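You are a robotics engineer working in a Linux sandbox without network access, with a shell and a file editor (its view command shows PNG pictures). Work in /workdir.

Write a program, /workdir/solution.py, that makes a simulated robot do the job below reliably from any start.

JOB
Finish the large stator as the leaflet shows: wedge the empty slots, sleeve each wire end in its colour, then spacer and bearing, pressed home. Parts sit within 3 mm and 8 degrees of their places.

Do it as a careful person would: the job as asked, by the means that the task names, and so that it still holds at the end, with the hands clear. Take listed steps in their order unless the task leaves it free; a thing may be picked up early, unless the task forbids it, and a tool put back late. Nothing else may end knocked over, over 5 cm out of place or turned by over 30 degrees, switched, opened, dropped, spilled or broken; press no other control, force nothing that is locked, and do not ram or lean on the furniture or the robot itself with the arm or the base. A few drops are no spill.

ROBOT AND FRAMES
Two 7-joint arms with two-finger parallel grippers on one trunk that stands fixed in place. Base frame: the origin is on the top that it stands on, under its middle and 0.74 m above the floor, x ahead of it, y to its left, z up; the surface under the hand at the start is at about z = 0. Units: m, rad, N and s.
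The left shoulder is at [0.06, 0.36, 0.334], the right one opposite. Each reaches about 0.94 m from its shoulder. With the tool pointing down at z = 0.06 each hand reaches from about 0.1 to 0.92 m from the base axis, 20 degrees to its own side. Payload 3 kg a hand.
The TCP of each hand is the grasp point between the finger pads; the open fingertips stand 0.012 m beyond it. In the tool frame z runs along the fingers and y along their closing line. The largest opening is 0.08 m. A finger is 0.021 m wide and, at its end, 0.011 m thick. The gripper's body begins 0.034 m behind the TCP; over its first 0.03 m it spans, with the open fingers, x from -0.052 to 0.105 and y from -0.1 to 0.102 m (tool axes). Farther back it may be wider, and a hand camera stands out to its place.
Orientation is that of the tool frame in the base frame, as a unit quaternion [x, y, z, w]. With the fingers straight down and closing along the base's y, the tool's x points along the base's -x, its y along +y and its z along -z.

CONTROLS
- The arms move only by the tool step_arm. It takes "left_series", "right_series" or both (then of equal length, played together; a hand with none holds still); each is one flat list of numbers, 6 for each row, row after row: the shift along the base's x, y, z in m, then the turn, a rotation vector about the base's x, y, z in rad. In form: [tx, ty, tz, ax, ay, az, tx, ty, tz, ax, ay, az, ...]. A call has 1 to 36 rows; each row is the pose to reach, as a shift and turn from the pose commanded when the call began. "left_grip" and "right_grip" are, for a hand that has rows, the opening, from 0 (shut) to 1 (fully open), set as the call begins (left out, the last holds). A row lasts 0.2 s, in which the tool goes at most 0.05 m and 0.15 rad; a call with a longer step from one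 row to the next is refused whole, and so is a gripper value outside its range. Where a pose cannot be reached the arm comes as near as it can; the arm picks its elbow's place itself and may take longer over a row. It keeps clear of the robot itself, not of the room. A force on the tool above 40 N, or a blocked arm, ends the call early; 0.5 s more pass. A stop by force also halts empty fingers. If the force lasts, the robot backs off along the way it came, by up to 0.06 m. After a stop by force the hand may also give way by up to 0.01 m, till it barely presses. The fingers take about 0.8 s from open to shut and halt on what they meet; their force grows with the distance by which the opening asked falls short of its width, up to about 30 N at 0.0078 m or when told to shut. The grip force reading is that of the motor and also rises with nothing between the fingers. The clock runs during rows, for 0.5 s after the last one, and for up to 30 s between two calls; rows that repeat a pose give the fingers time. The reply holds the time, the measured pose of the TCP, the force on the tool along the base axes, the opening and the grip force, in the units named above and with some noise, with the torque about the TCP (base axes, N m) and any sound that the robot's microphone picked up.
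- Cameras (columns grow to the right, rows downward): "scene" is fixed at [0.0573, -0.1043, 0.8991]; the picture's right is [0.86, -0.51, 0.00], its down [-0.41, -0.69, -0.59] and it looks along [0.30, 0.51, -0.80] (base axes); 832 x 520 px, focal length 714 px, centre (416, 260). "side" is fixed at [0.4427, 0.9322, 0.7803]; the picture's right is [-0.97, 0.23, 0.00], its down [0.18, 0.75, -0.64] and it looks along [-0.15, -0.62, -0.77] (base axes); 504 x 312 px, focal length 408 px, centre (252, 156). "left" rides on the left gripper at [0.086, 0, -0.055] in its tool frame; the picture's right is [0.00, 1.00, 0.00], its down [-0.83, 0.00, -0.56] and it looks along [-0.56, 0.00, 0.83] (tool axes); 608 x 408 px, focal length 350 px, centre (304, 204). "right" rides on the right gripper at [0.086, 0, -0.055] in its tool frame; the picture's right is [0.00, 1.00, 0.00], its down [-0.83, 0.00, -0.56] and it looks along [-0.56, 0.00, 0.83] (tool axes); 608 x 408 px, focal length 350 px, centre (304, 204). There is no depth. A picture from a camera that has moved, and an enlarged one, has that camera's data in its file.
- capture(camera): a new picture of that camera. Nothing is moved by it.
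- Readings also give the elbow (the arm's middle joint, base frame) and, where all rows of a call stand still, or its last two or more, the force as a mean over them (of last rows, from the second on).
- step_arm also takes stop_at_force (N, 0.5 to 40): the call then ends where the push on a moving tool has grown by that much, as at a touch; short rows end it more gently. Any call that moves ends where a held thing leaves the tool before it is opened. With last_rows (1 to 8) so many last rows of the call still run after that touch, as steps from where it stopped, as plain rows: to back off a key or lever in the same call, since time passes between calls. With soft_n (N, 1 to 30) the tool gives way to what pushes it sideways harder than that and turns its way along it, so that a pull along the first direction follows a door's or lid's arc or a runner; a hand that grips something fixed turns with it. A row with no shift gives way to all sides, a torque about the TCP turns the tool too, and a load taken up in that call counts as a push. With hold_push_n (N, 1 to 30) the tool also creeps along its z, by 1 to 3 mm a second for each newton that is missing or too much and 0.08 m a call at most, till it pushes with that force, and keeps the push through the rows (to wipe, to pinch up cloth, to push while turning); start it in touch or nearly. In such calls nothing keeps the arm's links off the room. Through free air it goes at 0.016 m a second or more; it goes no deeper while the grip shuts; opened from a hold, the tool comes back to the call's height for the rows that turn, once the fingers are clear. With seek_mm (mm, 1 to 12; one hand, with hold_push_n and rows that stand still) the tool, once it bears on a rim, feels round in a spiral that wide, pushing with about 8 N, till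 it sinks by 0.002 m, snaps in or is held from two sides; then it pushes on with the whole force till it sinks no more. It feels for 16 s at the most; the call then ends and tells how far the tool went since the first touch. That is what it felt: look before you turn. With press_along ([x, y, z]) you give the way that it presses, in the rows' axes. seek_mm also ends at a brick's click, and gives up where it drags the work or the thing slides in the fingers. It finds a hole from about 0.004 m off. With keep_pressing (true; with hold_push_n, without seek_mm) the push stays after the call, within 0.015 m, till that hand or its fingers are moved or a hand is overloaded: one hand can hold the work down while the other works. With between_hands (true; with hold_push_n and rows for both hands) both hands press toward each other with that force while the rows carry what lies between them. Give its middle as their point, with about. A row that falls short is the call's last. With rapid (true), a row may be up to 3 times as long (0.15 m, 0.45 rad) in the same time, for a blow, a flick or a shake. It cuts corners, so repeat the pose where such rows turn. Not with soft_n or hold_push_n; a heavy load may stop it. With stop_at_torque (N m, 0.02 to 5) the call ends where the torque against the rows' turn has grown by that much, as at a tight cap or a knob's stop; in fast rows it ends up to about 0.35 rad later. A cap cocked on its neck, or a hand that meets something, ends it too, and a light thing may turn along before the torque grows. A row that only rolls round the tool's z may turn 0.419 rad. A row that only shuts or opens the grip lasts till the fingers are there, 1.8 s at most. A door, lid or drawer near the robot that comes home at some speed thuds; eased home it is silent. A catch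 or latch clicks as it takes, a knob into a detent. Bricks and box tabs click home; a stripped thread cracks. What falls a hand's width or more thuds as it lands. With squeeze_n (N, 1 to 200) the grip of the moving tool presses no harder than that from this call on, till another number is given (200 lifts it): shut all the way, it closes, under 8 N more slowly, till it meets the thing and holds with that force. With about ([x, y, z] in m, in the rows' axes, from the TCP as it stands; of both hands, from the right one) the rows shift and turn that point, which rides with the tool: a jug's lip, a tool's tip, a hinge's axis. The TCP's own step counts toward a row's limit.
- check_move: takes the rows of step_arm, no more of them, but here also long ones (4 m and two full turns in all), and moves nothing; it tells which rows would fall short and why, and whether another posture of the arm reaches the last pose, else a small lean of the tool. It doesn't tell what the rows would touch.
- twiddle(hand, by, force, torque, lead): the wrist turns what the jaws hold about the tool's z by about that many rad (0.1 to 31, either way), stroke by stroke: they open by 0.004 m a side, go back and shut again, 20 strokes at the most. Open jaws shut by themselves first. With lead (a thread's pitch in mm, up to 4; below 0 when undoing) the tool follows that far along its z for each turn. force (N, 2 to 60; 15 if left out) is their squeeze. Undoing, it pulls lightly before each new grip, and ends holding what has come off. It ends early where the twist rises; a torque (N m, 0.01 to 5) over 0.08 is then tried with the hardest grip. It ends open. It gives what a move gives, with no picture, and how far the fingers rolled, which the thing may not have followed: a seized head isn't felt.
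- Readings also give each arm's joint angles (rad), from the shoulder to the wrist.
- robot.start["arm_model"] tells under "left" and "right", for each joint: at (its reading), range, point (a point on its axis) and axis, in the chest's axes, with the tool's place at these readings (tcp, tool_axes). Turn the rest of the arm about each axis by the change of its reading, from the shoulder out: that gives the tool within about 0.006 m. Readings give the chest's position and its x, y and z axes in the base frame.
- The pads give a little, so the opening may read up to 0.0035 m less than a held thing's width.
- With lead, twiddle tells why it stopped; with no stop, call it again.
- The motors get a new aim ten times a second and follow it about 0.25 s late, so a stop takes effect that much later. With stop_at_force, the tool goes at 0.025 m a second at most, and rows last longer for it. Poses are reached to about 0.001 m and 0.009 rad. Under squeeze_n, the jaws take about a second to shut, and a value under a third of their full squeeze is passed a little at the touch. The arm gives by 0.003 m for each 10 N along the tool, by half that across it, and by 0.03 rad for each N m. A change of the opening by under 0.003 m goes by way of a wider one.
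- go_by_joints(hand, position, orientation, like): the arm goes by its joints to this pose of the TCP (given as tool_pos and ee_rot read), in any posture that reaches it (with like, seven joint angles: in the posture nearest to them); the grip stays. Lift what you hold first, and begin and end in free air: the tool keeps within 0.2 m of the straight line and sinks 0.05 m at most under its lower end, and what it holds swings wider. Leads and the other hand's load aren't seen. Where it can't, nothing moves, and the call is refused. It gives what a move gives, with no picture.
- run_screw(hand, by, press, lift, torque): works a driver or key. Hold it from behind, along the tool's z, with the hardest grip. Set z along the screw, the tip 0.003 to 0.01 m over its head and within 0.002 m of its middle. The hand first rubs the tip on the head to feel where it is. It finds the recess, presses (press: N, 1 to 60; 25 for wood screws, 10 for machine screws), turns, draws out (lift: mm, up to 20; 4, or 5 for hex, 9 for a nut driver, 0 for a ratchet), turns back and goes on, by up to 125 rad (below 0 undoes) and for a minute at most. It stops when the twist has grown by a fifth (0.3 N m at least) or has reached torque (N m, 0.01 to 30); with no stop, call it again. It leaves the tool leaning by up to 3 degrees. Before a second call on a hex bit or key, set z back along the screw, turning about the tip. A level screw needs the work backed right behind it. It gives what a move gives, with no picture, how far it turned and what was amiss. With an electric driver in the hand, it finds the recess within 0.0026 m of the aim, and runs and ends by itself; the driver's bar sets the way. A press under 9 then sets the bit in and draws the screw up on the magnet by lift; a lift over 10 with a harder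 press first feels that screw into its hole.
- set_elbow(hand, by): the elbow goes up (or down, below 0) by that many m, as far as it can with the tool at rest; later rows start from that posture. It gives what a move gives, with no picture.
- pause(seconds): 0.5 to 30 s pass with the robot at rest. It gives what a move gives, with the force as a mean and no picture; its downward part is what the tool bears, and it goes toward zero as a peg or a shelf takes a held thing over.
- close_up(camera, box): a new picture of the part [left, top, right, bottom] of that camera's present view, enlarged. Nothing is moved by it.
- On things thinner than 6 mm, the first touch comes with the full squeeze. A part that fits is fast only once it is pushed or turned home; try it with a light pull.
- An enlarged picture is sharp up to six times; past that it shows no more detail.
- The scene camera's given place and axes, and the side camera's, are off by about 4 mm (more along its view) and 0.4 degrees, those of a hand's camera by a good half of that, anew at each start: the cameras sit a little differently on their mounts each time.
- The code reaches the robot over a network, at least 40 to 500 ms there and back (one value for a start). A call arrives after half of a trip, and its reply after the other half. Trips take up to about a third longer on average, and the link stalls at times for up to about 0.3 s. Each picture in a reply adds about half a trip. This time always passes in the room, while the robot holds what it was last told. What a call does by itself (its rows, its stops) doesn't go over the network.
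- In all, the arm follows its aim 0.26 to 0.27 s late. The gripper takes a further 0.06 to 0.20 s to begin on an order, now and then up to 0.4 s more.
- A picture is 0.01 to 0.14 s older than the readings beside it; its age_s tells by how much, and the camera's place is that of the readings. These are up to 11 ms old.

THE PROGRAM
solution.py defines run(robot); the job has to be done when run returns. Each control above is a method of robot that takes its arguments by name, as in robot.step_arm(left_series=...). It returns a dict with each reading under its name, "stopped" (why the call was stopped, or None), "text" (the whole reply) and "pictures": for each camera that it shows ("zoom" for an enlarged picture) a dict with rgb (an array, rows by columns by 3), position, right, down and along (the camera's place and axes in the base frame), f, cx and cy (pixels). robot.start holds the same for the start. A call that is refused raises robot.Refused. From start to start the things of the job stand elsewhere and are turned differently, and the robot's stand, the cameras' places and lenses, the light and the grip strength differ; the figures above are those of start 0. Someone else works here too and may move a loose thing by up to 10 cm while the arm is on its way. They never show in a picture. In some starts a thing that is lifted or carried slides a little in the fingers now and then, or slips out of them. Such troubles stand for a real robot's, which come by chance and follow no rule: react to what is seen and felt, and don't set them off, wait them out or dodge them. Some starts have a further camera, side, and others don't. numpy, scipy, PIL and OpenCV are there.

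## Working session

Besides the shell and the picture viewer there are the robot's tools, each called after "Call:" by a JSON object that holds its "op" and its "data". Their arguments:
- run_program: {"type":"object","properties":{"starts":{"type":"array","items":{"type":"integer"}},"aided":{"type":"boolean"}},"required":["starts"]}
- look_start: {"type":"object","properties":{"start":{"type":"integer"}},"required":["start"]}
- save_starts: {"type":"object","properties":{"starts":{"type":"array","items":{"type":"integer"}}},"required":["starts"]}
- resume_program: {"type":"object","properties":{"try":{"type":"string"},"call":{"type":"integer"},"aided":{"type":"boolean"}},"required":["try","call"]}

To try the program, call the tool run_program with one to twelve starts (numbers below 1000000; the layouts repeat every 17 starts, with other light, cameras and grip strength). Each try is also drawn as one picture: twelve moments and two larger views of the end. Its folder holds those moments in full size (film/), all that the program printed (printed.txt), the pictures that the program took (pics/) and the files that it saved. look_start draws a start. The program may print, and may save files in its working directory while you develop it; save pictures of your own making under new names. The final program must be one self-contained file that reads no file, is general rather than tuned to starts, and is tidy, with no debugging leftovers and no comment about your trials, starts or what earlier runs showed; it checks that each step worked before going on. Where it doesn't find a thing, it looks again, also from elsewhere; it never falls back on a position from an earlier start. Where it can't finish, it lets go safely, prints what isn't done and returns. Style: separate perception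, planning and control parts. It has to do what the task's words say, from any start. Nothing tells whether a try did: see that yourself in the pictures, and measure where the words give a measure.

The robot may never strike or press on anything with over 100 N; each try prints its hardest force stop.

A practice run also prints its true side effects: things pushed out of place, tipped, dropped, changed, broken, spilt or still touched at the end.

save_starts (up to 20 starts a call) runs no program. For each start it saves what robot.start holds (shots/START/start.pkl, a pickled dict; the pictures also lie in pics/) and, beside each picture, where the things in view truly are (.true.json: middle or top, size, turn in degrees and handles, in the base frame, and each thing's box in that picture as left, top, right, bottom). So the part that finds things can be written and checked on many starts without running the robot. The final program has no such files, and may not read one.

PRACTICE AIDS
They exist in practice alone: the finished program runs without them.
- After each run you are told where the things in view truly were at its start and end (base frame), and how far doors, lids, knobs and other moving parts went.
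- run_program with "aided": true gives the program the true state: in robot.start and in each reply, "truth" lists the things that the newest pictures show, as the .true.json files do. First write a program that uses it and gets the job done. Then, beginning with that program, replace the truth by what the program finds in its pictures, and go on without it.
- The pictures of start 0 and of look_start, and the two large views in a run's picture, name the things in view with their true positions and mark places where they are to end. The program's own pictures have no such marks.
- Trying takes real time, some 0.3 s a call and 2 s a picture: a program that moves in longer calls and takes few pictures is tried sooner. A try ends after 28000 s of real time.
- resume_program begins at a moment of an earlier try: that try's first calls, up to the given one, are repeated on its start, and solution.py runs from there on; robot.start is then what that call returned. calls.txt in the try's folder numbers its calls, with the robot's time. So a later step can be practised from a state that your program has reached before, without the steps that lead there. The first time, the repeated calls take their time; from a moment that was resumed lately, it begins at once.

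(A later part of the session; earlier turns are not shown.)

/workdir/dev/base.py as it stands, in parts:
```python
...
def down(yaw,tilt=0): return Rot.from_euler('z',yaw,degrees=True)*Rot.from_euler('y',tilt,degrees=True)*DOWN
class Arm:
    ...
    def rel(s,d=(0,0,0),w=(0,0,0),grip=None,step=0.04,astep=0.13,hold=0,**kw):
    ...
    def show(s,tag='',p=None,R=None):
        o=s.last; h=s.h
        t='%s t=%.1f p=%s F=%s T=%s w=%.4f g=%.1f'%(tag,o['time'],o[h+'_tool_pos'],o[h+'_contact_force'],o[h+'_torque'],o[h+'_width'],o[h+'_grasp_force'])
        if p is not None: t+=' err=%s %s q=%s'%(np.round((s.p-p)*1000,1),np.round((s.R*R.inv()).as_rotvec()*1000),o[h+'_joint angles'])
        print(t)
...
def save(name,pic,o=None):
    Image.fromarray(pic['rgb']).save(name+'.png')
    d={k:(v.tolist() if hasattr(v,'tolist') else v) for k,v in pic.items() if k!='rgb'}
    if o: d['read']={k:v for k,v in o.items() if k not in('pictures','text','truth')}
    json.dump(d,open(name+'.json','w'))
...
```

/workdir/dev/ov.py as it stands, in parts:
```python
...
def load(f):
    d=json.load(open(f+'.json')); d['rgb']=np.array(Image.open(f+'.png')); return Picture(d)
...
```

View /workdir/start0/pics/000_scene.png

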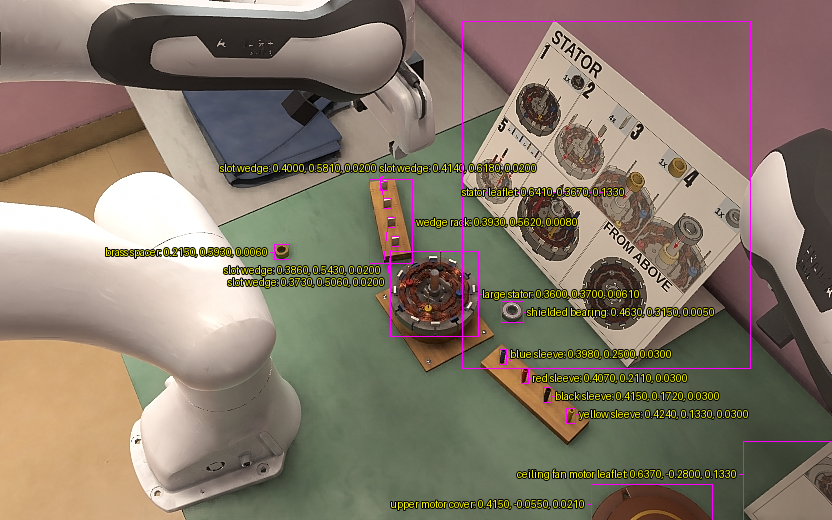

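```bash
cd /workdir; cat dev/ov.py; python3 - <<'E'
import pickle,json,glob
s=pickle.load(open('shots/5/start.pkl','rb'))
print({k:v for k,v in s.items() if k not in('pictures','text')})
print(glob.glob('shots/5/*')+glob.glob('shots/5/pics/*'))
t=json.load(open(glob.glob('shots/5/**/*scene*.true.json',recursive=True)[0]))
for x in (t if isinstance(t,list) else t['things']): print(x)
E
```

```text
exec(open('dev/base.py').read()); exec(open('dev/vis0.py').read())
import sys; sys.path.insert(0,'dev'); from mont import mont
np.set_printoptions(suppress=True,precision=3)
def load(f):
    d=json.load(open(f+'.json')); d['rgb']=np.array(Image.open(f+'.png')); return Picture(d)
def box(im,p,lo,hi,R,o,col=(0,255,0)):
    C=np.array([[x,y,z] for x in(lo[0],hi[0]) for y in(lo[1],hi[1]) for z in(lo[2],hi[2])])@R.T+o
    u=p.project(C)
    for i in range(8):
        for b in(1,2,4):
            if not i&b: cv2.line(im,tuple(u[i].round().astype(int)),tuple(u[i|b].round().astype(int)),col,1)
if __name__=='__main__':
    ims=[]
    for i,(y,t) in enumerate(((0,[0.3997,0.2503,0.2997]),(90,[0.3996,0.2505,0.3012]))):
        p=load('runs/008_start5/h%d'%i); im=p.rgb.copy(); R=down(y).as_matrix()
        for lo,hi in [((-.0105,.04,-.008),(.0105,.051,.012)),((-.0105,.04,-.04),(.0105,.067,-.008)),((-.035,-.103,-.11),(.035,.103,-.034)),((-.052,-.02,-.085),(-.03,.02,-.034)),((.03,-.02,-.11),(.112,.02,-.034)),((-.05,-.05,-.28),(.05,.05,-.11))]:
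            box(im,p,lo,hi,R,np.array(t))
        ims.append(cv2.resize(im[20:400,170:470],None,fx=1.7,fy=1.7))
    mont(ims,'/tmp/a.png',2)
    ims=[]
    for i in (3,10,15,16):
        s=pickle.load(open(f'shots/{i}/start.pkl','rb')); p=Picture(s['pictures']['scene']); im=p.rgb.copy()
        box(im,p,(-.05,-.05,0),(.05,.05,.1),np.eye(3),0); box(im,p,(-.02,-.02,.1),(.02,.02,.5),np.eye(3),0,(255,0,0))
        box(im,p,(-.15,-.1,0),(.075,.1,.14),np.eye(3),np.array([.06,.36,0]))
        import glob
        for f in glob.glob(f'shots/{i}/pics/*scene.true.json'):
            for t in json.load(open(f))['things']:
                if t['name']=='stator leaflet':
                    R=turn(np.radians(t['yaw']+90)); o=np.r_[t['centre'][:2],0]
                    u=p.project(np.array([[-.0965,-.21,0],[-.0965,.21,0],[.042,.21,.265],[.042,-.21,.265]])@R.T+o); cv2.polylines(im,[u.round().astype(np.int32)],True,(0,0,255),1)
        ims.append(im)
    mont(ims,'/tmp/b.png',2,.75)
{'stopped': None, 'time': 0.0, 'left_tool_pos': [0.4175, 0.5386, 0.3541], 'left_ee_rot': [0.0, 1.0, 0.0, 0.0], 'left_contact_force': [-0.3, -0.4, -0.4], 'left_torque': [0.0, -0.03, 0.01], 'left_width': 0.08, 'left_grasp_force': 0.1, 'left_joint angles': [-0.457, -0.473, -0.007, 2.491, -0.003, 1.122, -0.461], 'left_elbow': [-0.004, 0.3281, 0.6524], 'right_tool_pos': [0.5576, 0.0488, 0.3721], 'right_ee_rot': [0.0, 1.0, 0.0, 0.0], 'right_contact_force': [-0.4, 0.6, 0.9], 'right_torque': [-0.03, 0.01, -0.01], 'right_width': 0.08, 'right_grasp_force': 0.0, 'right_joint angles': [0.628, 0.276, 0.07, 1.602, -0.021, 1.265, 0.7], 'right_elbow': [0.1874, -0.26, 0.613], 'chest position': [0.0001, 0.0001, 0.3341], 'chest axes': [[1.0, -0.0002, 0.0], [0.0002, 1.0, 0.0], [0.0, 0.0, 1.0]], 'arm_model': {'left': {'at': [-0.45658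, -0.47246, -0.00681, 2.49111, -0.00349, 1.12277, -0.46129], 'range': [[-2.86234, 2.86234], [-1.72788, 1.72788], [-2.86234, 2.86234], [0.10472, 3.03687], [-2.86234, 2.86234], [-0.57596, 3.12414], [-3.64774, 2.07694]], 'point': [[0.06, 0.36, 0.0], [0.06, 0.36, 0.0], [-0.0691, 0.2966, 0.2814], [-0.0034, 0.3295, 0.319], [0.3385, 0.4997, 0.227], [0.3385, 0.4997, 0.227], [0.4173, 0.5388, 0.12]], 'axis': [[0.0, 0.0, -1.0], [-0.4409, 0.8976, 0.0], [0.4084, 0.2006, -0.8905], [-0.4463, 0.8949, -0.0031], [-0.8072, -0.4011, 0.4331], [-0.445, 0.8955, 0.0], [0.0, 0.0, 1.0]], 'slides': [False, False, False, False, False, False, False], 'tcp': [0.4173, 0.5388, 0.02], 'tool_axes': [[-1.0, 0.0002, 0.0], [0.0002, 1.0, 0.0], [0.0, 0.0, -1.0]]}, 'right': {'at': [0.62762, 0.27489, 0.06964, 1.60204, -0.02025, 1.26501, 0.70075], 'range': [[-2.86234, 2.86234], [-1.72788, 1.72788], [-2.86234, 2.86234], [0.10472, 3.03687], [-2.86234, 2.86234], [-0.57596, 3.12414], [-3.64774, 2.07694]], 'point': [[0.06, -0.36, 0.0], [0.06, -0.36, 0.0], [0.1294, -0.3096, 0.3042], [0.1902, -0.2585, 0.2818], [0.4902, -0.0077, 0.245], [0.4902, -0.0077, 0.245], [0.5575, 0.0491, 0.138]], 'axis': [[0.0, 0.0, 1.0], [-0.5872, 0.8095, 0.0], [0.2198, 0.1594, 0.9624], [-0.6399, 0.7682, 0.0189], [0.7291, 0.6148, -0.3007], [-0.6447, 0.7644, -0.0004], [0.0005, -0.0001, -1.0]], 'slides': [False, False, False, False, False, False, False], 'tcp': [0.5576, 0.0491, 0.038], 'tool_axes': [[-1.0, 0.0001, -0.0005], [0.0001, 1.0, -0.0001], [0.0005, -0.0001, -1.0]]}}}
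['shots/5/start.pkl', 'shots/5/pics', 'shots/5/pics/000_scene.png', 'shots/5/pics/000_left.json', 'shots/5/pics/000_left.png', 'shots/5/pics/000_side.true.json', 'shots/5/pics/000_scene.json', 'shots/5/pics/000_scene.true.json', 'shots/5/pics/000_right.true.json', 'shots/5/pics/000_right.png', 'shots/5/pics/000_left.true.json', 'shots/5/pics/000_side.json', 'shots/5/pics/000_right.json', 'shots/5/pics/000_side.png']
{'name': 'red sleeve', 'centre': [0.444, -0.014, 0.03], 'size': [0.007, 0.007, 0.032], 'yaw': -105.0, 'tilt': 0, 'foot_top_z': [0.014, 0.046], 'box': [560, 276, 567, 295]}
{'name': 'yellow sleeve', 'centre': [0.423, -0.091, 0.03], 'size': [0.007, 0.007, 0.032], 'yaw': -105.0, 'tilt': 0, 'foot_top_z': [0.014, 0.046], 'box': [601, 263, 609, 281]}
{'name': 'blue sleeve', 'centre': [0.454, 0.025, 0.03], 'size': [0.007, 0.007, 0.032], 'yaw': -105.0, 'tilt': 0, 'foot_top_z': [0.014, 0.046], 'box': [539, 283, 545, 302]}
{'name': 'black sleeve', 'centre': [0.434, -0.053, 0.03], 'size': [0.007, 0.007, 0.032], 'yaw': -105.0, 'tilt': 0, 'foot_top_z': [0.014, 0.046], 'box': [581, 269, 588, 288]}
{'name': 'slot wedge', 'centre': [0.379, 0.416, 0.02], 'size': [0.003, 0.011, 0.028], 'yaw': -119.0, 'tilt': 0, 'foot_top_z': [0.006, 0.034], 'box': [369, 448, 374, 467]}
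{'name': 'slot wedge', 'centre': [0.36, 0.381, 0.02], 'size': [0.003, 0.011, 0.028], 'yaw': -119.0, 'tilt': 0, 'foot_top_z': [0.006, 0.034], 'box': [403, 443, 407, 461]}
{'name': 'slot wedge', 'centre': [0.341, 0.346, 0.02], 'size': [0.003, 0.011, 0.028], 'yaw': -119.0, 'tilt': 0, 'foot_top_z': [0.006, 0.034], 'box': [435, 437, 440, 456]}
{'name': 'slot wedge', 'centre': [0.321, 0.311, 0.02], 'size': [0.003, 0.011, 0.028], 'yaw': -119.0, 'tilt': 0, 'foot_top_z': [0.006, 0.034], 'box': [467, 432, 473, 450]}
{'name': 'brass spacer', 'centre': [0.471, 0.256, 0.006], 'size': [0.022, 0.022, 0.012], 'yaw': 6.0, 'tilt': 0, 'foot_top_z': [0.0, 0.012], 'box': [414, 358, 430, 375]}
{'name': 'shielded bearing', 'centre': [0.277, 0.049, 0.005], 'size': [0.032, 0.032, 0.01], 'yaw': 122.0, 'tilt': 0, 'foot_top_z': [0.0, 0.01], 'box': [615, 362, 629, 383]}
{'name': 'stator leaflet', 'centre': [0.618, 0.196, 0.133], 'size': [0.42, 0.193, 0.265], 'yaw': -91.0, 'tilt': 0, 'foot_top_z': [0.0, 0.265], 'box': [237, 99, 525, 399]}
{'name': 'folded blue shorts', 'centre': [0.33, 0.683, 0.024], 'size': [0.317, 0.278, 0.016], 'yaw': -89.0, 'tilt': 0, 'foot_top_z': [0.013, 0.034], 'box': [237, 511, 282, 520]}
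{'name': 'folded grey shorts', 'centre': [0.324, 0.674, 0.008], 'size': [0.317, 0.278, 0.016], 'yaw': -91.0, 'tilt': 0, 'foot_top_z': [-0.003, 0.018]}
{'name': 'large stator', 'centre': [0.36, 0.17, 0.061], 'size': [0.125, 0.125, 0.108], 'yaw': -90.0, 'tilt': 0, 'foot_top_z': [0.007, 0.115], 'box': [479, 300, 576, 393]}
{'name': 'sleeve rack', 'centre': [0.439, -0.033, 0.014], 'size': [0.16, 0.044, 0.028], 'yaw': -105.0, 'tilt': 0, 'foot_top_z': [0.0, 0.028], 'box': [522, 271, 621, 318]}
{'name': 'wedge rack', 'centre': [0.35, 0.363, 0.008], 'size': [0.16, 0.044, 0.016], 'yaw': -119.0, 'tilt': 0, 'foot_top_z': [0.0, 0.016], 'box': [352, 430, 491, 489]}
```

```bash
cd /workdir; cat > dev/layouts.py <<'E'
import json,glob,pickle,numpy as np
def layout(i):
    T={}
    for f in glob.glob(f'/workdir/shots/{i}/pics/*.true.json'):
        for t in json.load(open(f))['things']:
            T[(t['name'],tuple(t['centre']))]=t
    return list(T.values())
def start(i): return pickle.load(open(f'/workdir/shots/{i}/start.pkl','rb'))
if __name__=='__main__':
    for i in range(17):
        L=layout(i); s=''
        for n in('large stator','wedge rack','sleeve rack','brass spacer','shielded bearing','stator leaflet'):
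            for t in L:
                if t['name']==n: s+='%s(%.3f,%.3f,%d) '%(n.split()[0][:4],*t['centre'][:2],t['yaw'])
        print(i,s,sum('slot wedge'==t['name'] for t in L),sum(t['name'].endswith(' sleeve') for t in L))
    import collections
    c=collections.defaultdict(list)
    for i in range(17):
        for t in layout(i): c[t['name']].append(t['centre']+t['size'])
    for k,v in c.items():
        v=np.array(v); print(k,len(v),v[:,:2].min(0),v[:,:2].max(0),v[0,2:])
E
python3 dev/layouts.py
```

```text
0 larg(0.360,0.370,-90) wedg(0.393,0.562,-110) bras(0.215,0.593,100) shie(0.463,0.315,-26) stat(0.641,0.367,-89)  4 4
1 bras(0.419,0.579,-38) shie(0.267,0.333,28)  4 4
2 larg(0.360,0.370,-90) wedg(0.297,0.558,-80) slee(0.382,0.172,-102) bras(0.449,0.543,-64) shie(0.297,0.165,-20) stat(0.611,0.420,-86)  4 4
3 larg(0.310,0.120,-90) bras(0.396,0.227,-20) shie(0.344,-0.072,-5) stat(0.579,0.084,-88)  4 4
4 larg(0.360,0.370,-90) wedg(0.238,0.581,-60) slee(0.228,0.292,-100) bras(0.459,0.452,-109) shie(0.446,0.261,62) stat(0.634,0.370,-90)  4 4
5 larg(0.360,0.170,-90) wedg(0.350,0.363,-119) slee(0.439,-0.033,-105) bras(0.471,0.256,6) shie(0.277,0.049,122) stat(0.618,0.196,-91)  4 4
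6 larg(0.310,0.120,-90) wedg(0.325,0.327,-110) slee(0.274,-0.080,-100) bras(0.415,0.200,-56) shie(0.396,-0.054,-134) stat(0.564,0.139,-88)  4 4
7 larg(0.310,0.170,-90) wedg(0.280,0.372,-82) bras(0.126,0.256,-32) shie(0.347,0.344,73) stat(0.524,0.142,-88)  4 4
8 larg(0.360,0.170,-90) wedg(0.300,0.400,-94) slee(0.288,-0.021,-84) bras(0.353,0.012,69) shie(0.469,0.077,-8) stat(0.636,0.133,-90)  4 4
9 larg(0.360,0.370,-90) wedg(0.243,0.579,-84) slee(0.290,0.194,-80) bras(0.411,0.531,-34) shie(0.469,0.431,39) stat(0.629,0.311,-90)  4 4
10 larg(0.360,0.170,-90) wedg(0.368,0.375,-114) slee(0.309,-0.004,-85) bras(0.190,0.264,-52) shie(0.172,0.185,-36) stat(0.632,0.167,-86)  4 4
11 larg(0.310,0.120,-90) wedg(0.296,0.315,-78) bras(0.371,0.290,90) shie(0.294,-0.034,100) stat(0.578,0.045,-86)  4 4
12 wedg(0.200,0.609,-66) bras(0.455,0.516,-2) shie(0.223,0.456,8)  4 4
13 larg(0.310,0.120,-90) wedg(0.319,0.334,-117) slee(0.315,-0.055,-123) bras(0.407,0.345,-153) shie(0.475,-0.103,177) stat(0.556,0.184,-94)  4 4
14 larg(0.360,0.370,-90) wedg(0.369,0.553,-94) slee(0.319,0.186,-72) bras(0.216,0.558,85) shie(0.199,0.058,64) stat(0.553,0.339,-85)  4 4
15 larg(0.360,0.170,-90) wedg(0.285,0.332,-117) bras(0.384,0.294,-140) shie(0.296,0.042,-40) stat(0.566,0.158,-81)  4 2
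16 larg(0.310,0.120,-90) wedg(0.196,0.216,-98) bras(0.326,0.283,-143) shie(0.206,0.077,-38) stat(0.497,0.101,-90)  4 4
red sleeve 16 [ 0.141 -0.079] [0.444 0.312] [0.03  0.007 0.007 0.032]
yellow sleeve 17 [ 0.172 -0.148] [0.424 0.233] [0.03  0.007 0.007 0.032]
blue sleeve 17 [ 0.118 -0.044] [0.454 0.351] [0.03  0.007 0.007 0.032]
black sleeve 16 [ 0.164 -0.113] [0.434 0.273] [0.03  0.007 0.007 0.032]
slot wedge 68 [0.154 0.156] [0.414 0.663] [0.02  0.003 0.011 0.028]
brass spacer 17 [0.126 0.012] [0.471 0.593] [0.006 0.022 0.022 0.012]
shielded bearing 17 [ 0.172 -0.103] [0.475 0.456] [0.005 0.032 0.032 0.01 ]
large stator 15 [0.31 0.12] [0.36 0.37] [0.061 0.125 0.125 0.108]
wedge rack 15 [0.196 0.216] [0.393 0.609] [0.008 0.16  0.044 0.016]
upper motor cover 8 [ 0.415 -0.255] [0.415 0.045] [0.021 0.165 0.168 0.042]
cover screw 6 [ 0.505 -0.235] [ 0.505 -0.135] [0.041 0.009 0.009 0.016]
stator leaflet 15 [0.497 0.045] [0.641 0.42 ] [0.133 0.42  0.193 0.265]
ceiling fan motor leaflet 4 [ 0.637 -0.28 ] [ 0.637 -0.18 ] [0.133 0.42  0.193 0.265]
yellow screwdriver 2 [ 0.505 -0.232] [ 0.505 -0.232] [0.083 0.026 0.026 0.157]
sleeve rack 9 [ 0.228 -0.08 ] [0.439 0.292] [0.014 0.16  0.044 0.028]
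folded blue shorts 10 [0.28  0.633] [0.33  0.683] [0.024 0.317 0.278 0.016]
folded grey shorts 8 [0.274 0.624] [0.324 0.674] [0.008 0.317 0.278 0.016]
```

```bash
cd /workdir; mkdir -p src; cat > dev/kin.py <<'E'
def skew(v):
    return np.array([[0, -v[2], v[1]], [v[2], 0, -v[0]], [-v[1], v[0], 0.0]])
class Chain:
    def __init__(self, start, hand):
        model = start['arm_model'][hand]
        chest, axes = np.array(start['chest position']), np.array(start['chest axes'])
        self.zero = np.array(model['at'])
        self.low, self.high = np.array(model['range']).T
        self.points = chest + np.array(model['point']) @ axes
        self.axes = np.array(model['axis']) @ axes
        self.axes /= np.linalg.norm(self.axes, axis=1, keepdims=True)
        self.tcp = chest + np.array(model['tcp']) @ axes
        self.tool = Rot.from_matrix((np.array(model['tool_axes']) @ axes).T).as_matrix()
    def forward(self, q):
        n = len(q)
        R, t = np.tile(np.eye(3), (n, 1, 1)), np.zeros((n, 3))
        points, axes = np.empty((n, 7, 3)), np.empty((n, 7, 3))
        for j in range(7):
            points[:, j], axes[:, j] = R @ self.points[j] + t, R @ self.axes[j]
            K, a = skew(self.axes[j]), (q[:, j] - self.zero[j])[:, None, None]
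            R = R @ (np.eye(3) + np.sin(a) * K + (1 - np.cos(a)) * (K @ K))
            t = points[:, j] - R @ self.points[j]
        return R @ self.tcp + t, R @ self.tool, points, axes
    def inverse(self, p, R, q, steps=40):
        for _ in range(steps):
            tcp, tool, points, axes = self.forward(q)
            e = np.c_[p - tcp, 0.3 * Rot.from_matrix(R @ tool.transpose(0, 2, 1), ).as_rotvec()]
            J = np.concatenate([np.cross(axes, tcp[:, None] - points), 0.3 * axes], 2)
            dq = (J @ np.linalg.solve(J.transpose(0, 2, 1) @ J + 1e-4 * np.eye(6), e[..., None]))[..., 0]
            q = np.clip(q + dq * np.minimum(1, 0.5 / (np.abs(dq).max(1, keepdims=True)+1e-12)), self.low + 0.05, self.high - 0.05)
        return q, np.linalg.norm(e, axis=1)
E
cat dev/base.py dev/kin.py > solution.py; cat >> solution.py <<'E'
np.set_printoptions(suppress=True,linewidth=200,precision=3)
def run(robot):
    L=Arm(robot,'left'); Rr=Arm(robot,'right')
    ch=Chain(robot.start,'left')
    def go(A,p,R,like=None):
        t=A.last['time']
        try:
            o=robot.go_by_joints(hand=A.h,position=list(map(float,p)),orientation=list(map(float,R.as_quat())),**({} if like is None else dict(like=list(map(float,like)))))
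        except robot.Refused as e:
            print('REFUSED',p,e); return
        A.last=o; print([l for l in o['text'].split('\n') if not l.startswith(('left_','right_','chest'))]); A.show('go',np.array(p),R)
        if like is not None: print(' like',like)
        if A.h=='left': print(' fk err',(ch.forward(np.array([o['left_joint angles']]))[0][0]-A.p)*1000)
    go(Rr,[0.35,-0.35,0.40],down(0))
    def ik(p,R,seed): 
        q,e=ch.inverse(np.array([p]),R.as_matrix()[None],np.array([seed],float),80); print(' ik',q[0],e); return q[0]
    for p,R,seed in [([0.23,0.25,0.406],down(0,34),ch.zero),([0.43,0.25,0.406],down(180,34),[0,0,0,2,0,1,-3]),([0.36,0.37,0.18],down(0),[0,-.5,0,2.6,0,1,0]),
        ([0.36,0.37,0.18],down(0),[1,-.5,1,2.6,0,1,0]),([0.36,0.37,0.18],down(0),[-1,-.5,-1,2.6,0,1,0]),([0.36,0.1,0.18],down(90),[0,-.5,0,2.6,0,1,0]),([0.62,0.37,0.15],down(0),[0,0,0,2,0,1,0])]:
        go(L,p,R,ik(p,R,seed))
E
```

```text
(no output)
```

Call:
{"op": "run_program", "data": {"starts": [4]}}

```text
start 4: the program ran to its end; ended at 31 s after 8 calls; force stops 0; side effects: finished stator leaflet is still touched; picture: runs/010_start4/film.png
truly, at the start (base frame, m): red sleeve middle [0.232, 0.312, 0.03], turned -100.0 degrees; yellow sleeve middle [0.218, 0.233, 0.03], turned -100.0 degrees; blue sleeve middle [0.239, 0.351, 0.03], turned -100.0 degrees; black sleeve middle [0.225, 0.273, 0.03], turned -100.0 degrees; slot wedge middle [0.208, 0.633, 0.02], turned -60.0 degrees; slot wedge middle [0.228, 0.599, 0.02], turned -60.0 degrees; slot wedge middle [0.248, 0.564, 0.02], turned -60.0 degrees; slot wedge middle [0.268, 0.529, 0.02], turned -60.0 degrees; brass spacer middle [0.459, 0.452, 0.006], turned -109.0 degrees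; shielded bearing middle [0.446, 0.261, 0.005], turned 62.0 degrees; large stator middle [0.36, 0.37, 0.061], turned -90.0 degrees; sleeve rack middle [0.228, 0.292, 0.014], turned -100.0 degrees; wedge rack middle [0.238, 0.581, 0.008], turned -60.0 degrees; stator leaflet middle [0.634, 0.37, 0.133], turned -90.0 degrees; upper motor cover middle [0.415, -0.055, 0.021], turned -70.0 degrees
truly, at the end (base frame, m): red sleeve middle [0.232, 0.312, 0.03], turned -100.0 degrees; yellow sleeve middle [0.218, 0.233, 0.03], turned -100.0 degrees; blue sleeve middle [0.239, 0.351, 0.03], turned -100.0 degrees; black sleeve middle [0.225, 0.273, 0.03], turned -100.0 degrees; slot wedge middle [0.208, 0.633, 0.02], turned -60.0 degrees; slot wedge middle [0.228, 0.599, 0.02], turned -60.0 degrees; slot wedge middle [0.248, 0.564, 0.02], turned -60.0 degrees; slot wedge middle [0.268, 0.529, 0.02], turned -60.0 degrees; brass spacer middle [0.459, 0.452, 0.006], turned -109.0 degrees; shielded bearing middle [0.446, 0.261, 0.005], turned 62.0 degrees; stator leaflet middle [0.657, 0.38, 0.135], turned -90.0 degrees; large stator middle [0.36, 0.37, 0.061], turned -90.0 degrees; yellow screwdriver middle [0.505, -0.332, 0.083], turned -90.0 degrees; lower motor cover middle [0.36, -0.28, 0.018], turned -90.0 degrees; cover screw middle [0.505, -0.295, 0.041], turned -90.0 degrees; cover screw middle [0.505, -0.265, 0.041], turned -90.0 degrees
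g=0.0 err=[0.2 0.2 0.3] [2. 0. 2.] q=[0.028, -0.878, 0.005, 2.641, 0.005, 1.381, 0.028]
 ik [ 0.3   -0.772  0.035  2.538  0.215  1.939  0.338] [0.]
['time: 5.2']
go t=5.2 p=[0.2304, 0.2502, 0.4061] F=[0.8, 0.4, 0.4] T=[0.0, -0.01, -0.01] w=0.0801 g=0.0 err=[0.4 0.2 0.1] [ 6. -5. -2.] q=[0.307, -0.773, 0.035, 2.539, 0.209, 1.936, 0.342]
 like [ 0.3   -0.772  0.035  2.538  0.215  1.939  0.338]
 fk err [-0.331 -0.128 -0.525]
 ik [ 0.14  -0.872  0.194  2.821 -0.04   0.614 -2.806] [0.]
['time: 10.7']
go t=10.7 p=[0.4304, 0.2502, 0.4058] F=[0.1, 0.3, -0.4] T=[0.02, 0.03, -0.01] w=0.0801 g=0.1 err=[ 0.4  0.2 -0.2] [ 2.  1. -1.] q=[0.138, -0.871, 0.195, 2.819, -0.038, 0.616, -2.808]
 like [ 0.14  -0.872  0.194  2.821 -0.04   0.614 -2.806]
 fk err [-0.128 -0.041  0.433]
 ik [-0.018 -0.501 -0.021  2.987 -0.017  0.624 -0.022] [0.021]
['time: 15.7']
go t=15.7 p=[0.3598, 0.37, 0.1803] F=[-0.2, -0.8, -0.1] T=[0.0, 0.01, 0.02] w=0.0801 g=0.0 err=[-0.2  0.   0.3] [-2.  2. -2.] q=[-0.019, -0.499, -0.019, 3.016, -0.012, 0.627, -0.026]
 like [-0.018 -0.501 -0.021  2.987 -0.017  0.624 -0.022]
 fk err [ 0.254 -0.206  0.095]
 ik [ 0.735 -0.732 -0.968  2.962 -0.828  0.845  0.537] [0.]
['time: 18.4']
go t=18.4 p=[0.3603, 0.3703, 0.1797] F=[0.0, 0.0, 0.0] T=[0.01, 0.03, -0.02] w=0.0801 g=0.1 err=[ 0.3  0.3 -0.3] [ 2.  2. -2.] q=[0.717, -0.714, -0.948, 2.964, -0.806, 0.829, 0.52]
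 like [ 0.735 -0.732 -0.968  2.962 -0.828  0.845  0.537]
 fk err [-0.271  0.147 -0.237]
 ik [-0.68  -0.645  0.821  2.979  0.689  0.764 -0.507] [0.]
['time: 22.5']
go t=22.5 p=[0.3604, 0.3699, 0.1801] F=[0.5, 0.4, -1.0] T=[0.02, 0.02, -0.01] w=0.0801 g=0.1 err=[ 0.4 -0.1  0.1] [ 0.  4. -4.] q=[-0.674, -0.637, 0.812, 2.978, 0.675, 0.761, -0.501]
 like [-0.68  -0.645  0.821  2.979  0.689  0.764 -0.507]
 fk err [-0.55   0.311 -0.548]
 ik [-0.131 -0.266  0.898  2.713  0.358  0.628  2.027] [0.]
['time: 27.2']
go t=27.2 p=[0.3602, 0.0996, 0.1804] F=[0.1, -0.2, -0.7] T=[0.01, 0.01, 0.0] w=0.0801 g=0.0 err=[ 0.2 -0.4  0.4] [-3.  0.  0.] q=[-0.145, -0.271, 0.915, 2.712, 0.372, 0.628, 2.018]
 like [-0.131 -0.266  0.898  2.713  0.358  0.628  2.027]
 fk err [-0.211 -0.297 -0.256]
 ik [-0.009  0.301 -0.009  2.185  0.004  0.655 -0.021] [0.]
['time: 31.2']
go t=31.2 p=[0.6197, 0.3704, 0.1505] F=[-1.7, -1.8, 2.1] T=[0.08, -0.19, -0.07] w=0.0801 g=0.1 err=[-0.3  0.4  0.5] [ 6. -6.  0.] q=[-0.021, 0.298, 0.003, 2.19, -0.01, 0.648, -0.01]
 like [-0.009  0.301 -0.009  2.185  0.004  0.655 -0.021]
 fk err [ 0.086 -0.043  0.08 ]
```

View /workdir/runs/010_start4/film.png

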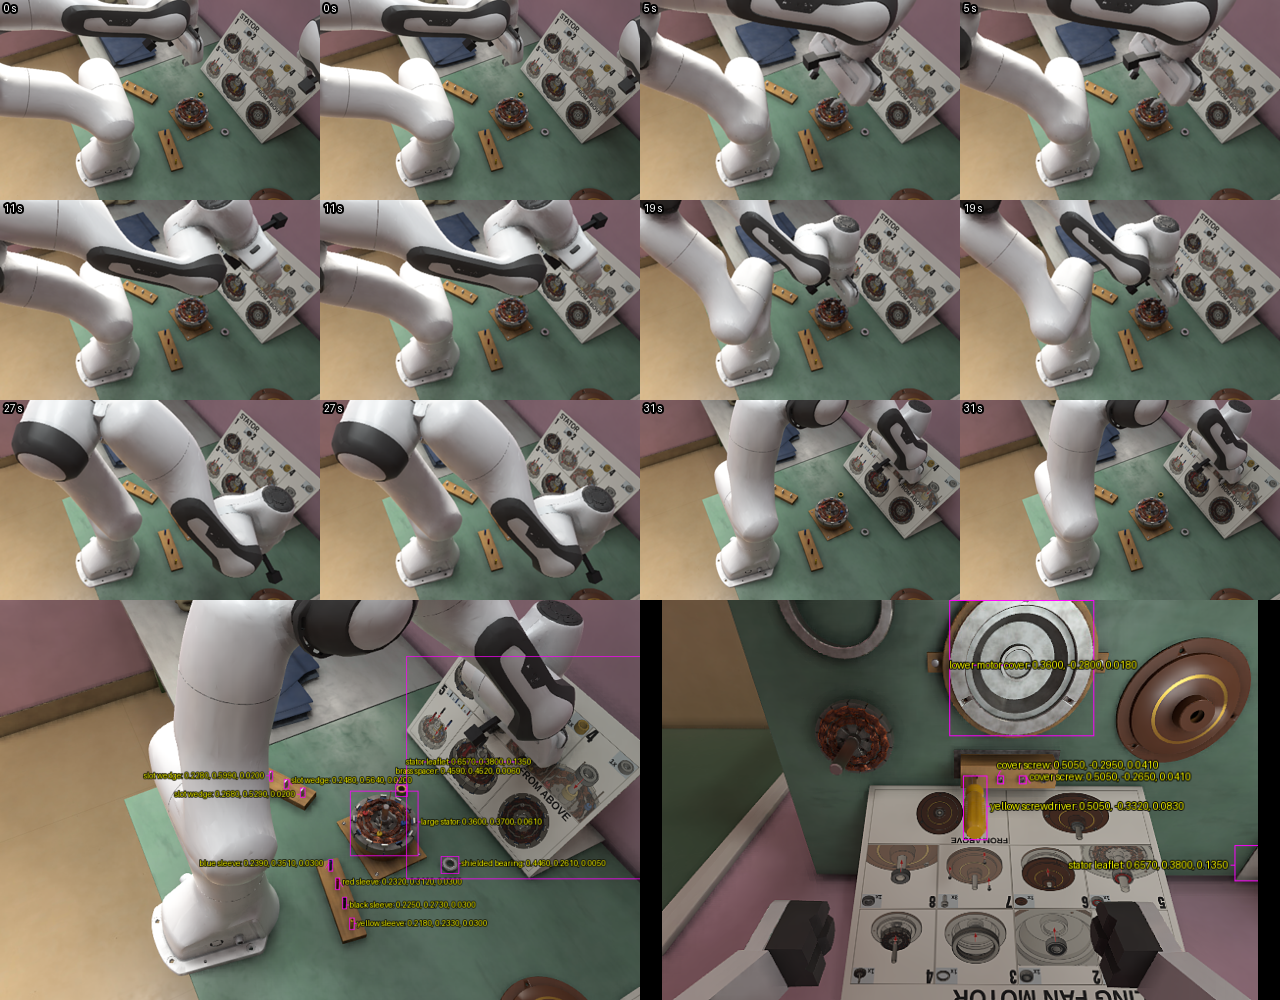

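```bash
cd /workdir; ls runs/010_start4 runs/010_start4/film; cat runs/010_start4/calls.txt | cut -c1-200; head -3 runs/010_start4/printed.txt
```

```text
runs/010_start4:
calls.txt
film
film.png
pics
printed.txt
solution.py

runs/010_start4/film:
00_0s.png
01_0s.png
02_5s.png
03_5s.png
04_11s.png
05_11s.png
06_19s.png
07_19s.png
08_27s.png
09_27s.png
10_31s.png
11_31s.png
1 3.1 s go_by_joints
2 5.2 s go_by_joints
3 10.7 s go_by_joints
4 15.7 s go_by_joints
5 18.4 s go_by_joints
6 22.5 s go_by_joints
7 27.2 s go_by_joints
8 31.2 s go_by_joints
['time: 3.1']
go t=3.1 p=[0.3502, -0.3498, 0.4003] F=[-0.4, -0.5, -0.1] T=[0.0, 0.04, -0.02] w=0.0800 g=0.0 err=[0.2 0.2 0.3] [2. 0. 2.] q=[0.028, -0.878, 0.005, 2.641, 0.005, 1.381, 0.028]
 ik [ 0.3   -0.772  0.035  2.538  0.215  1.939  0.338] [0.]
```

```bash
cd /workdir; python3 - <<'E'
import sys; sys.path.insert(0,'dev')
from layouts import *
for i in range(17):
    s=start(i); print(i,s['left_tool_pos'],s['left_ee_rot'],s['left_joint angles'],s['right_tool_pos'],s['right_ee_rot'],s['chest position'][2], np.round(s['pictures']['scene']['position'],2))
E
```

```text
0 [0.3363, 0.4628, 0.3225] [0.0, 1.0, 0.0, 0.0] [-0.075, -0.859, -0.262, 2.81, -0.215, 1.182, -0.166] [0.5457, 0.0031, 0.3475] [0.0, 1.0, 0.0, 0.0] 0.3341 [ 0.06 -0.1   0.9 ]
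1 [0.0686, 0.7799, 0.3907] [0.0, 1.0, 0.0, 0.0] [-1.548, -0.429, -0.002, 2.36, 0.0, 1.211, -1.55] [0.5703, 0.0464, 0.3377] [0.0, 1.0, 0.0, 0.0] 0.334 [0.   1.2  0.71]
2 [0.3498, 0.4358, 0.3934] [0.0, 1.0, 0.0, 0.0] [-0.162, -0.846, -0.073, 2.639, -0.056, 1.347, -0.199] [0.5556, 0.0691, 0.3458] [0.0, 1.0, 0.0, 0.0] 0.3341 [ 0.1  -0.22  0.81]
3 [0.4342, 0.4903, 0.3212] [0.0, 1.0, 0.0, 0.0] [-0.354, -0.452, 0.017, 2.56, 0.009, 1.031, -0.342] [0.5515, 0.0953, 0.3052] [0.0, 1.0, 0.0, 0.0] 0.3342 [-0.18 -0.34  0.74]
4 [0.3153, 0.4238, 0.3377] [0.0, 1.0, 0.0, 0.0] [0.103, -1.021, -0.3, 2.84, -0.265, 1.312, 0.01] [0.5494, 0.1073, 0.373] [0.0, 1.0, 0.0, 0.0] 0.3339 [-0.01 -0.09  0.91]
5 [0.4175, 0.5386, 0.3541] [0.0, 1.0, 0.0, 0.0] [-0.457, -0.473, -0.007, 2.491, -0.003, 1.122, -0.461] [0.5576, 0.0488, 0.3721] [0.0, 1.0, 0.0, 0.0] 0.3341 [-0.07  0.75  0.69]
6 [0.3534, 0.4521, 0.3421] [0.0, 1.0, 0.0, 0.0] [-0.264, -0.796, -0.037, 2.744, -0.028, 1.194, -0.279] [0.5188, 0.0233, 0.2872] [0.0, 1.0, 0.0, 0.0] 0.334 [0.56 0.59 0.8 ]
7 [0.3915, 0.5043, 0.3666] [0.0, 1.0, 0.0, 0.0] [-0.457, -0.611, 0.042, 2.564, 0.026, 1.189, -0.435] [0.5554, 0.0711, 0.3769] [0.0, 1.0, 0.0, 0.0] 0.3341 [ 0.03 -0.24  0.9 ]
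8 [0.3773, 0.5501, 0.3283] [0.0, 1.0, 0.0, 0.0] [-0.546, -0.55, 0.005, 2.62, 0.003, 1.072, -0.543] [0.4843, 0.0319, 0.3696] [0.0, 1.0, 0.0, 0.0] 0.3341 [-0.06 -0.12  0.88]
9 [0.374, 0.4917, 0.3126] [0.0, 1.0, 0.0, 0.0] [-0.421, -0.641, 0.023, 2.724, 0.016, 1.056, -0.41] [0.5379, 0.0728, 0.375] [0.0, 1.0, 0.0, 0.0] 0.334 [-0.09  0.88  0.82]
10 [0.4151, 0.5283, 0.2921] [0.0, 1.0, 0.0, 0.0] [-0.478, -0.426, 0.035, 2.618, 0.017, 0.948, -0.457] [0.6129, 0.0622, 0.3022] [0.0, 1.0, 0.0, 0.0] 0.334 [ 0.56 -0.43  0.62]
11 [0.4022, 0.4221, 0.2941] [0.0, 1.0, 0.0, 0.0] [-0.199, -0.588, 0.019, 2.738, 0.012, 0.991, -0.19] [0.4841, 0.0344, 0.3544] [0.0, 1.0, 0.0, 0.0] 0.334 [ 0.31 -0.55  0.71]
12 [0.0689, 0.7797, 0.2966] [0.0, 1.0, 0.0, 0.0] [-1.548, -0.344, -0.002, 2.532, 0.0, 0.951, -1.55] [0.5638, 0.0429, 0.3157] [0.0, 1.0, 0.0, 0.0] 0.3339 [0.04 1.16 0.75]
13 [0.4095, 0.5485, 0.3439] [0.0, 1.0, 0.0, 0.0] [-0.48, -0.471, -0.014, 2.517, -0.007, 1.096, -0.489] [0.5568, 0.0581, 0.3558] [0.0, 1.0, 0.0, 0.0] 0.3342 [-0.33 -0.34  1.1 ]
14 [0.4713, 0.4972, 0.3971] [0.0, 1.0, 0.0, 0.0] [-0.319, -0.389, -0.002, 2.309, 0.0, 1.222, -0.321] [0.4795, 0.0733, 0.3873] [0.0, 1.0, 0.0, 0.0] 0.3339 [-0.01  0.84  0.79]
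15 [0.2996, 0.4413, 0.3844] [0.0, 1.0, 0.0, 0.0] [-0.22, -1.028, -0.08, 2.749, -0.068, 1.421, -0.251] [0.6292, 0.0027, 0.29] [0.0, 1.0, 0.0, 0.0] 0.334 [0.07 0.09 1.01]
16 [0.3314, 0.3942, 0.3902] [0.0, 1.0, 0.0, 0.0] [-0.024, -0.944, -0.077, 2.697, -0.063, 1.389, -0.058] [0.5182, 0.0639, 0.3543] [0.0, 1.0, 0.0, 0.0] 0.334 [-0.26 -0.41  1.08]
```

```bash
cd /workdir; cat dev/base.py dev/kin.py > solution.py; cat >> solution.py <<'E'
np.set_printoptions(suppress=True,linewidth=200,precision=3)
def run(robot):
    L=Arm(robot,'left'); Rr=Arm(robot,'right')
    ch=Chain(robot.start,'left')
    def go(A,p,R,like):
        A.last=robot.go_by_joints(hand=A.h,position=list(map(float,p)),orientation=list(map(float,R.as_quat())),like=list(map(float,like)))
    L.rel([0,0,0.43-L.p[2]]); Rr.rel([0,0,0.43-Rr.p[2]])
    go(Rr,[0.35,-0.40,0.43],down(0),[0,-.9,0,2.6,0,1.4,0])
    for n,cam in enumerate(([0.33,0.25,0.55],[0.30,0.45,0.50])):
        R=down(0,34); p=np.array(cam)-R.apply([0.086,0,-0.055])
        q,e=ch.inverse(np.array([p]),R.as_matrix()[None],np.array([[0,-.7,0,2.4,0,1.9,0]]),80)
        go(L,p,R,q[0]); robot.pause(seconds=0.5)
        for i,(a,b) in enumerate(((0,0),(1,0),(0,1),(1,1))):
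            o=robot.close_up(camera='left',box=[304*a,204*b,304*a+304,204*b+204]); save('s%d_%d'%(n,i),o['pictures']['zoom'])
E
```

```text
(no output)
```

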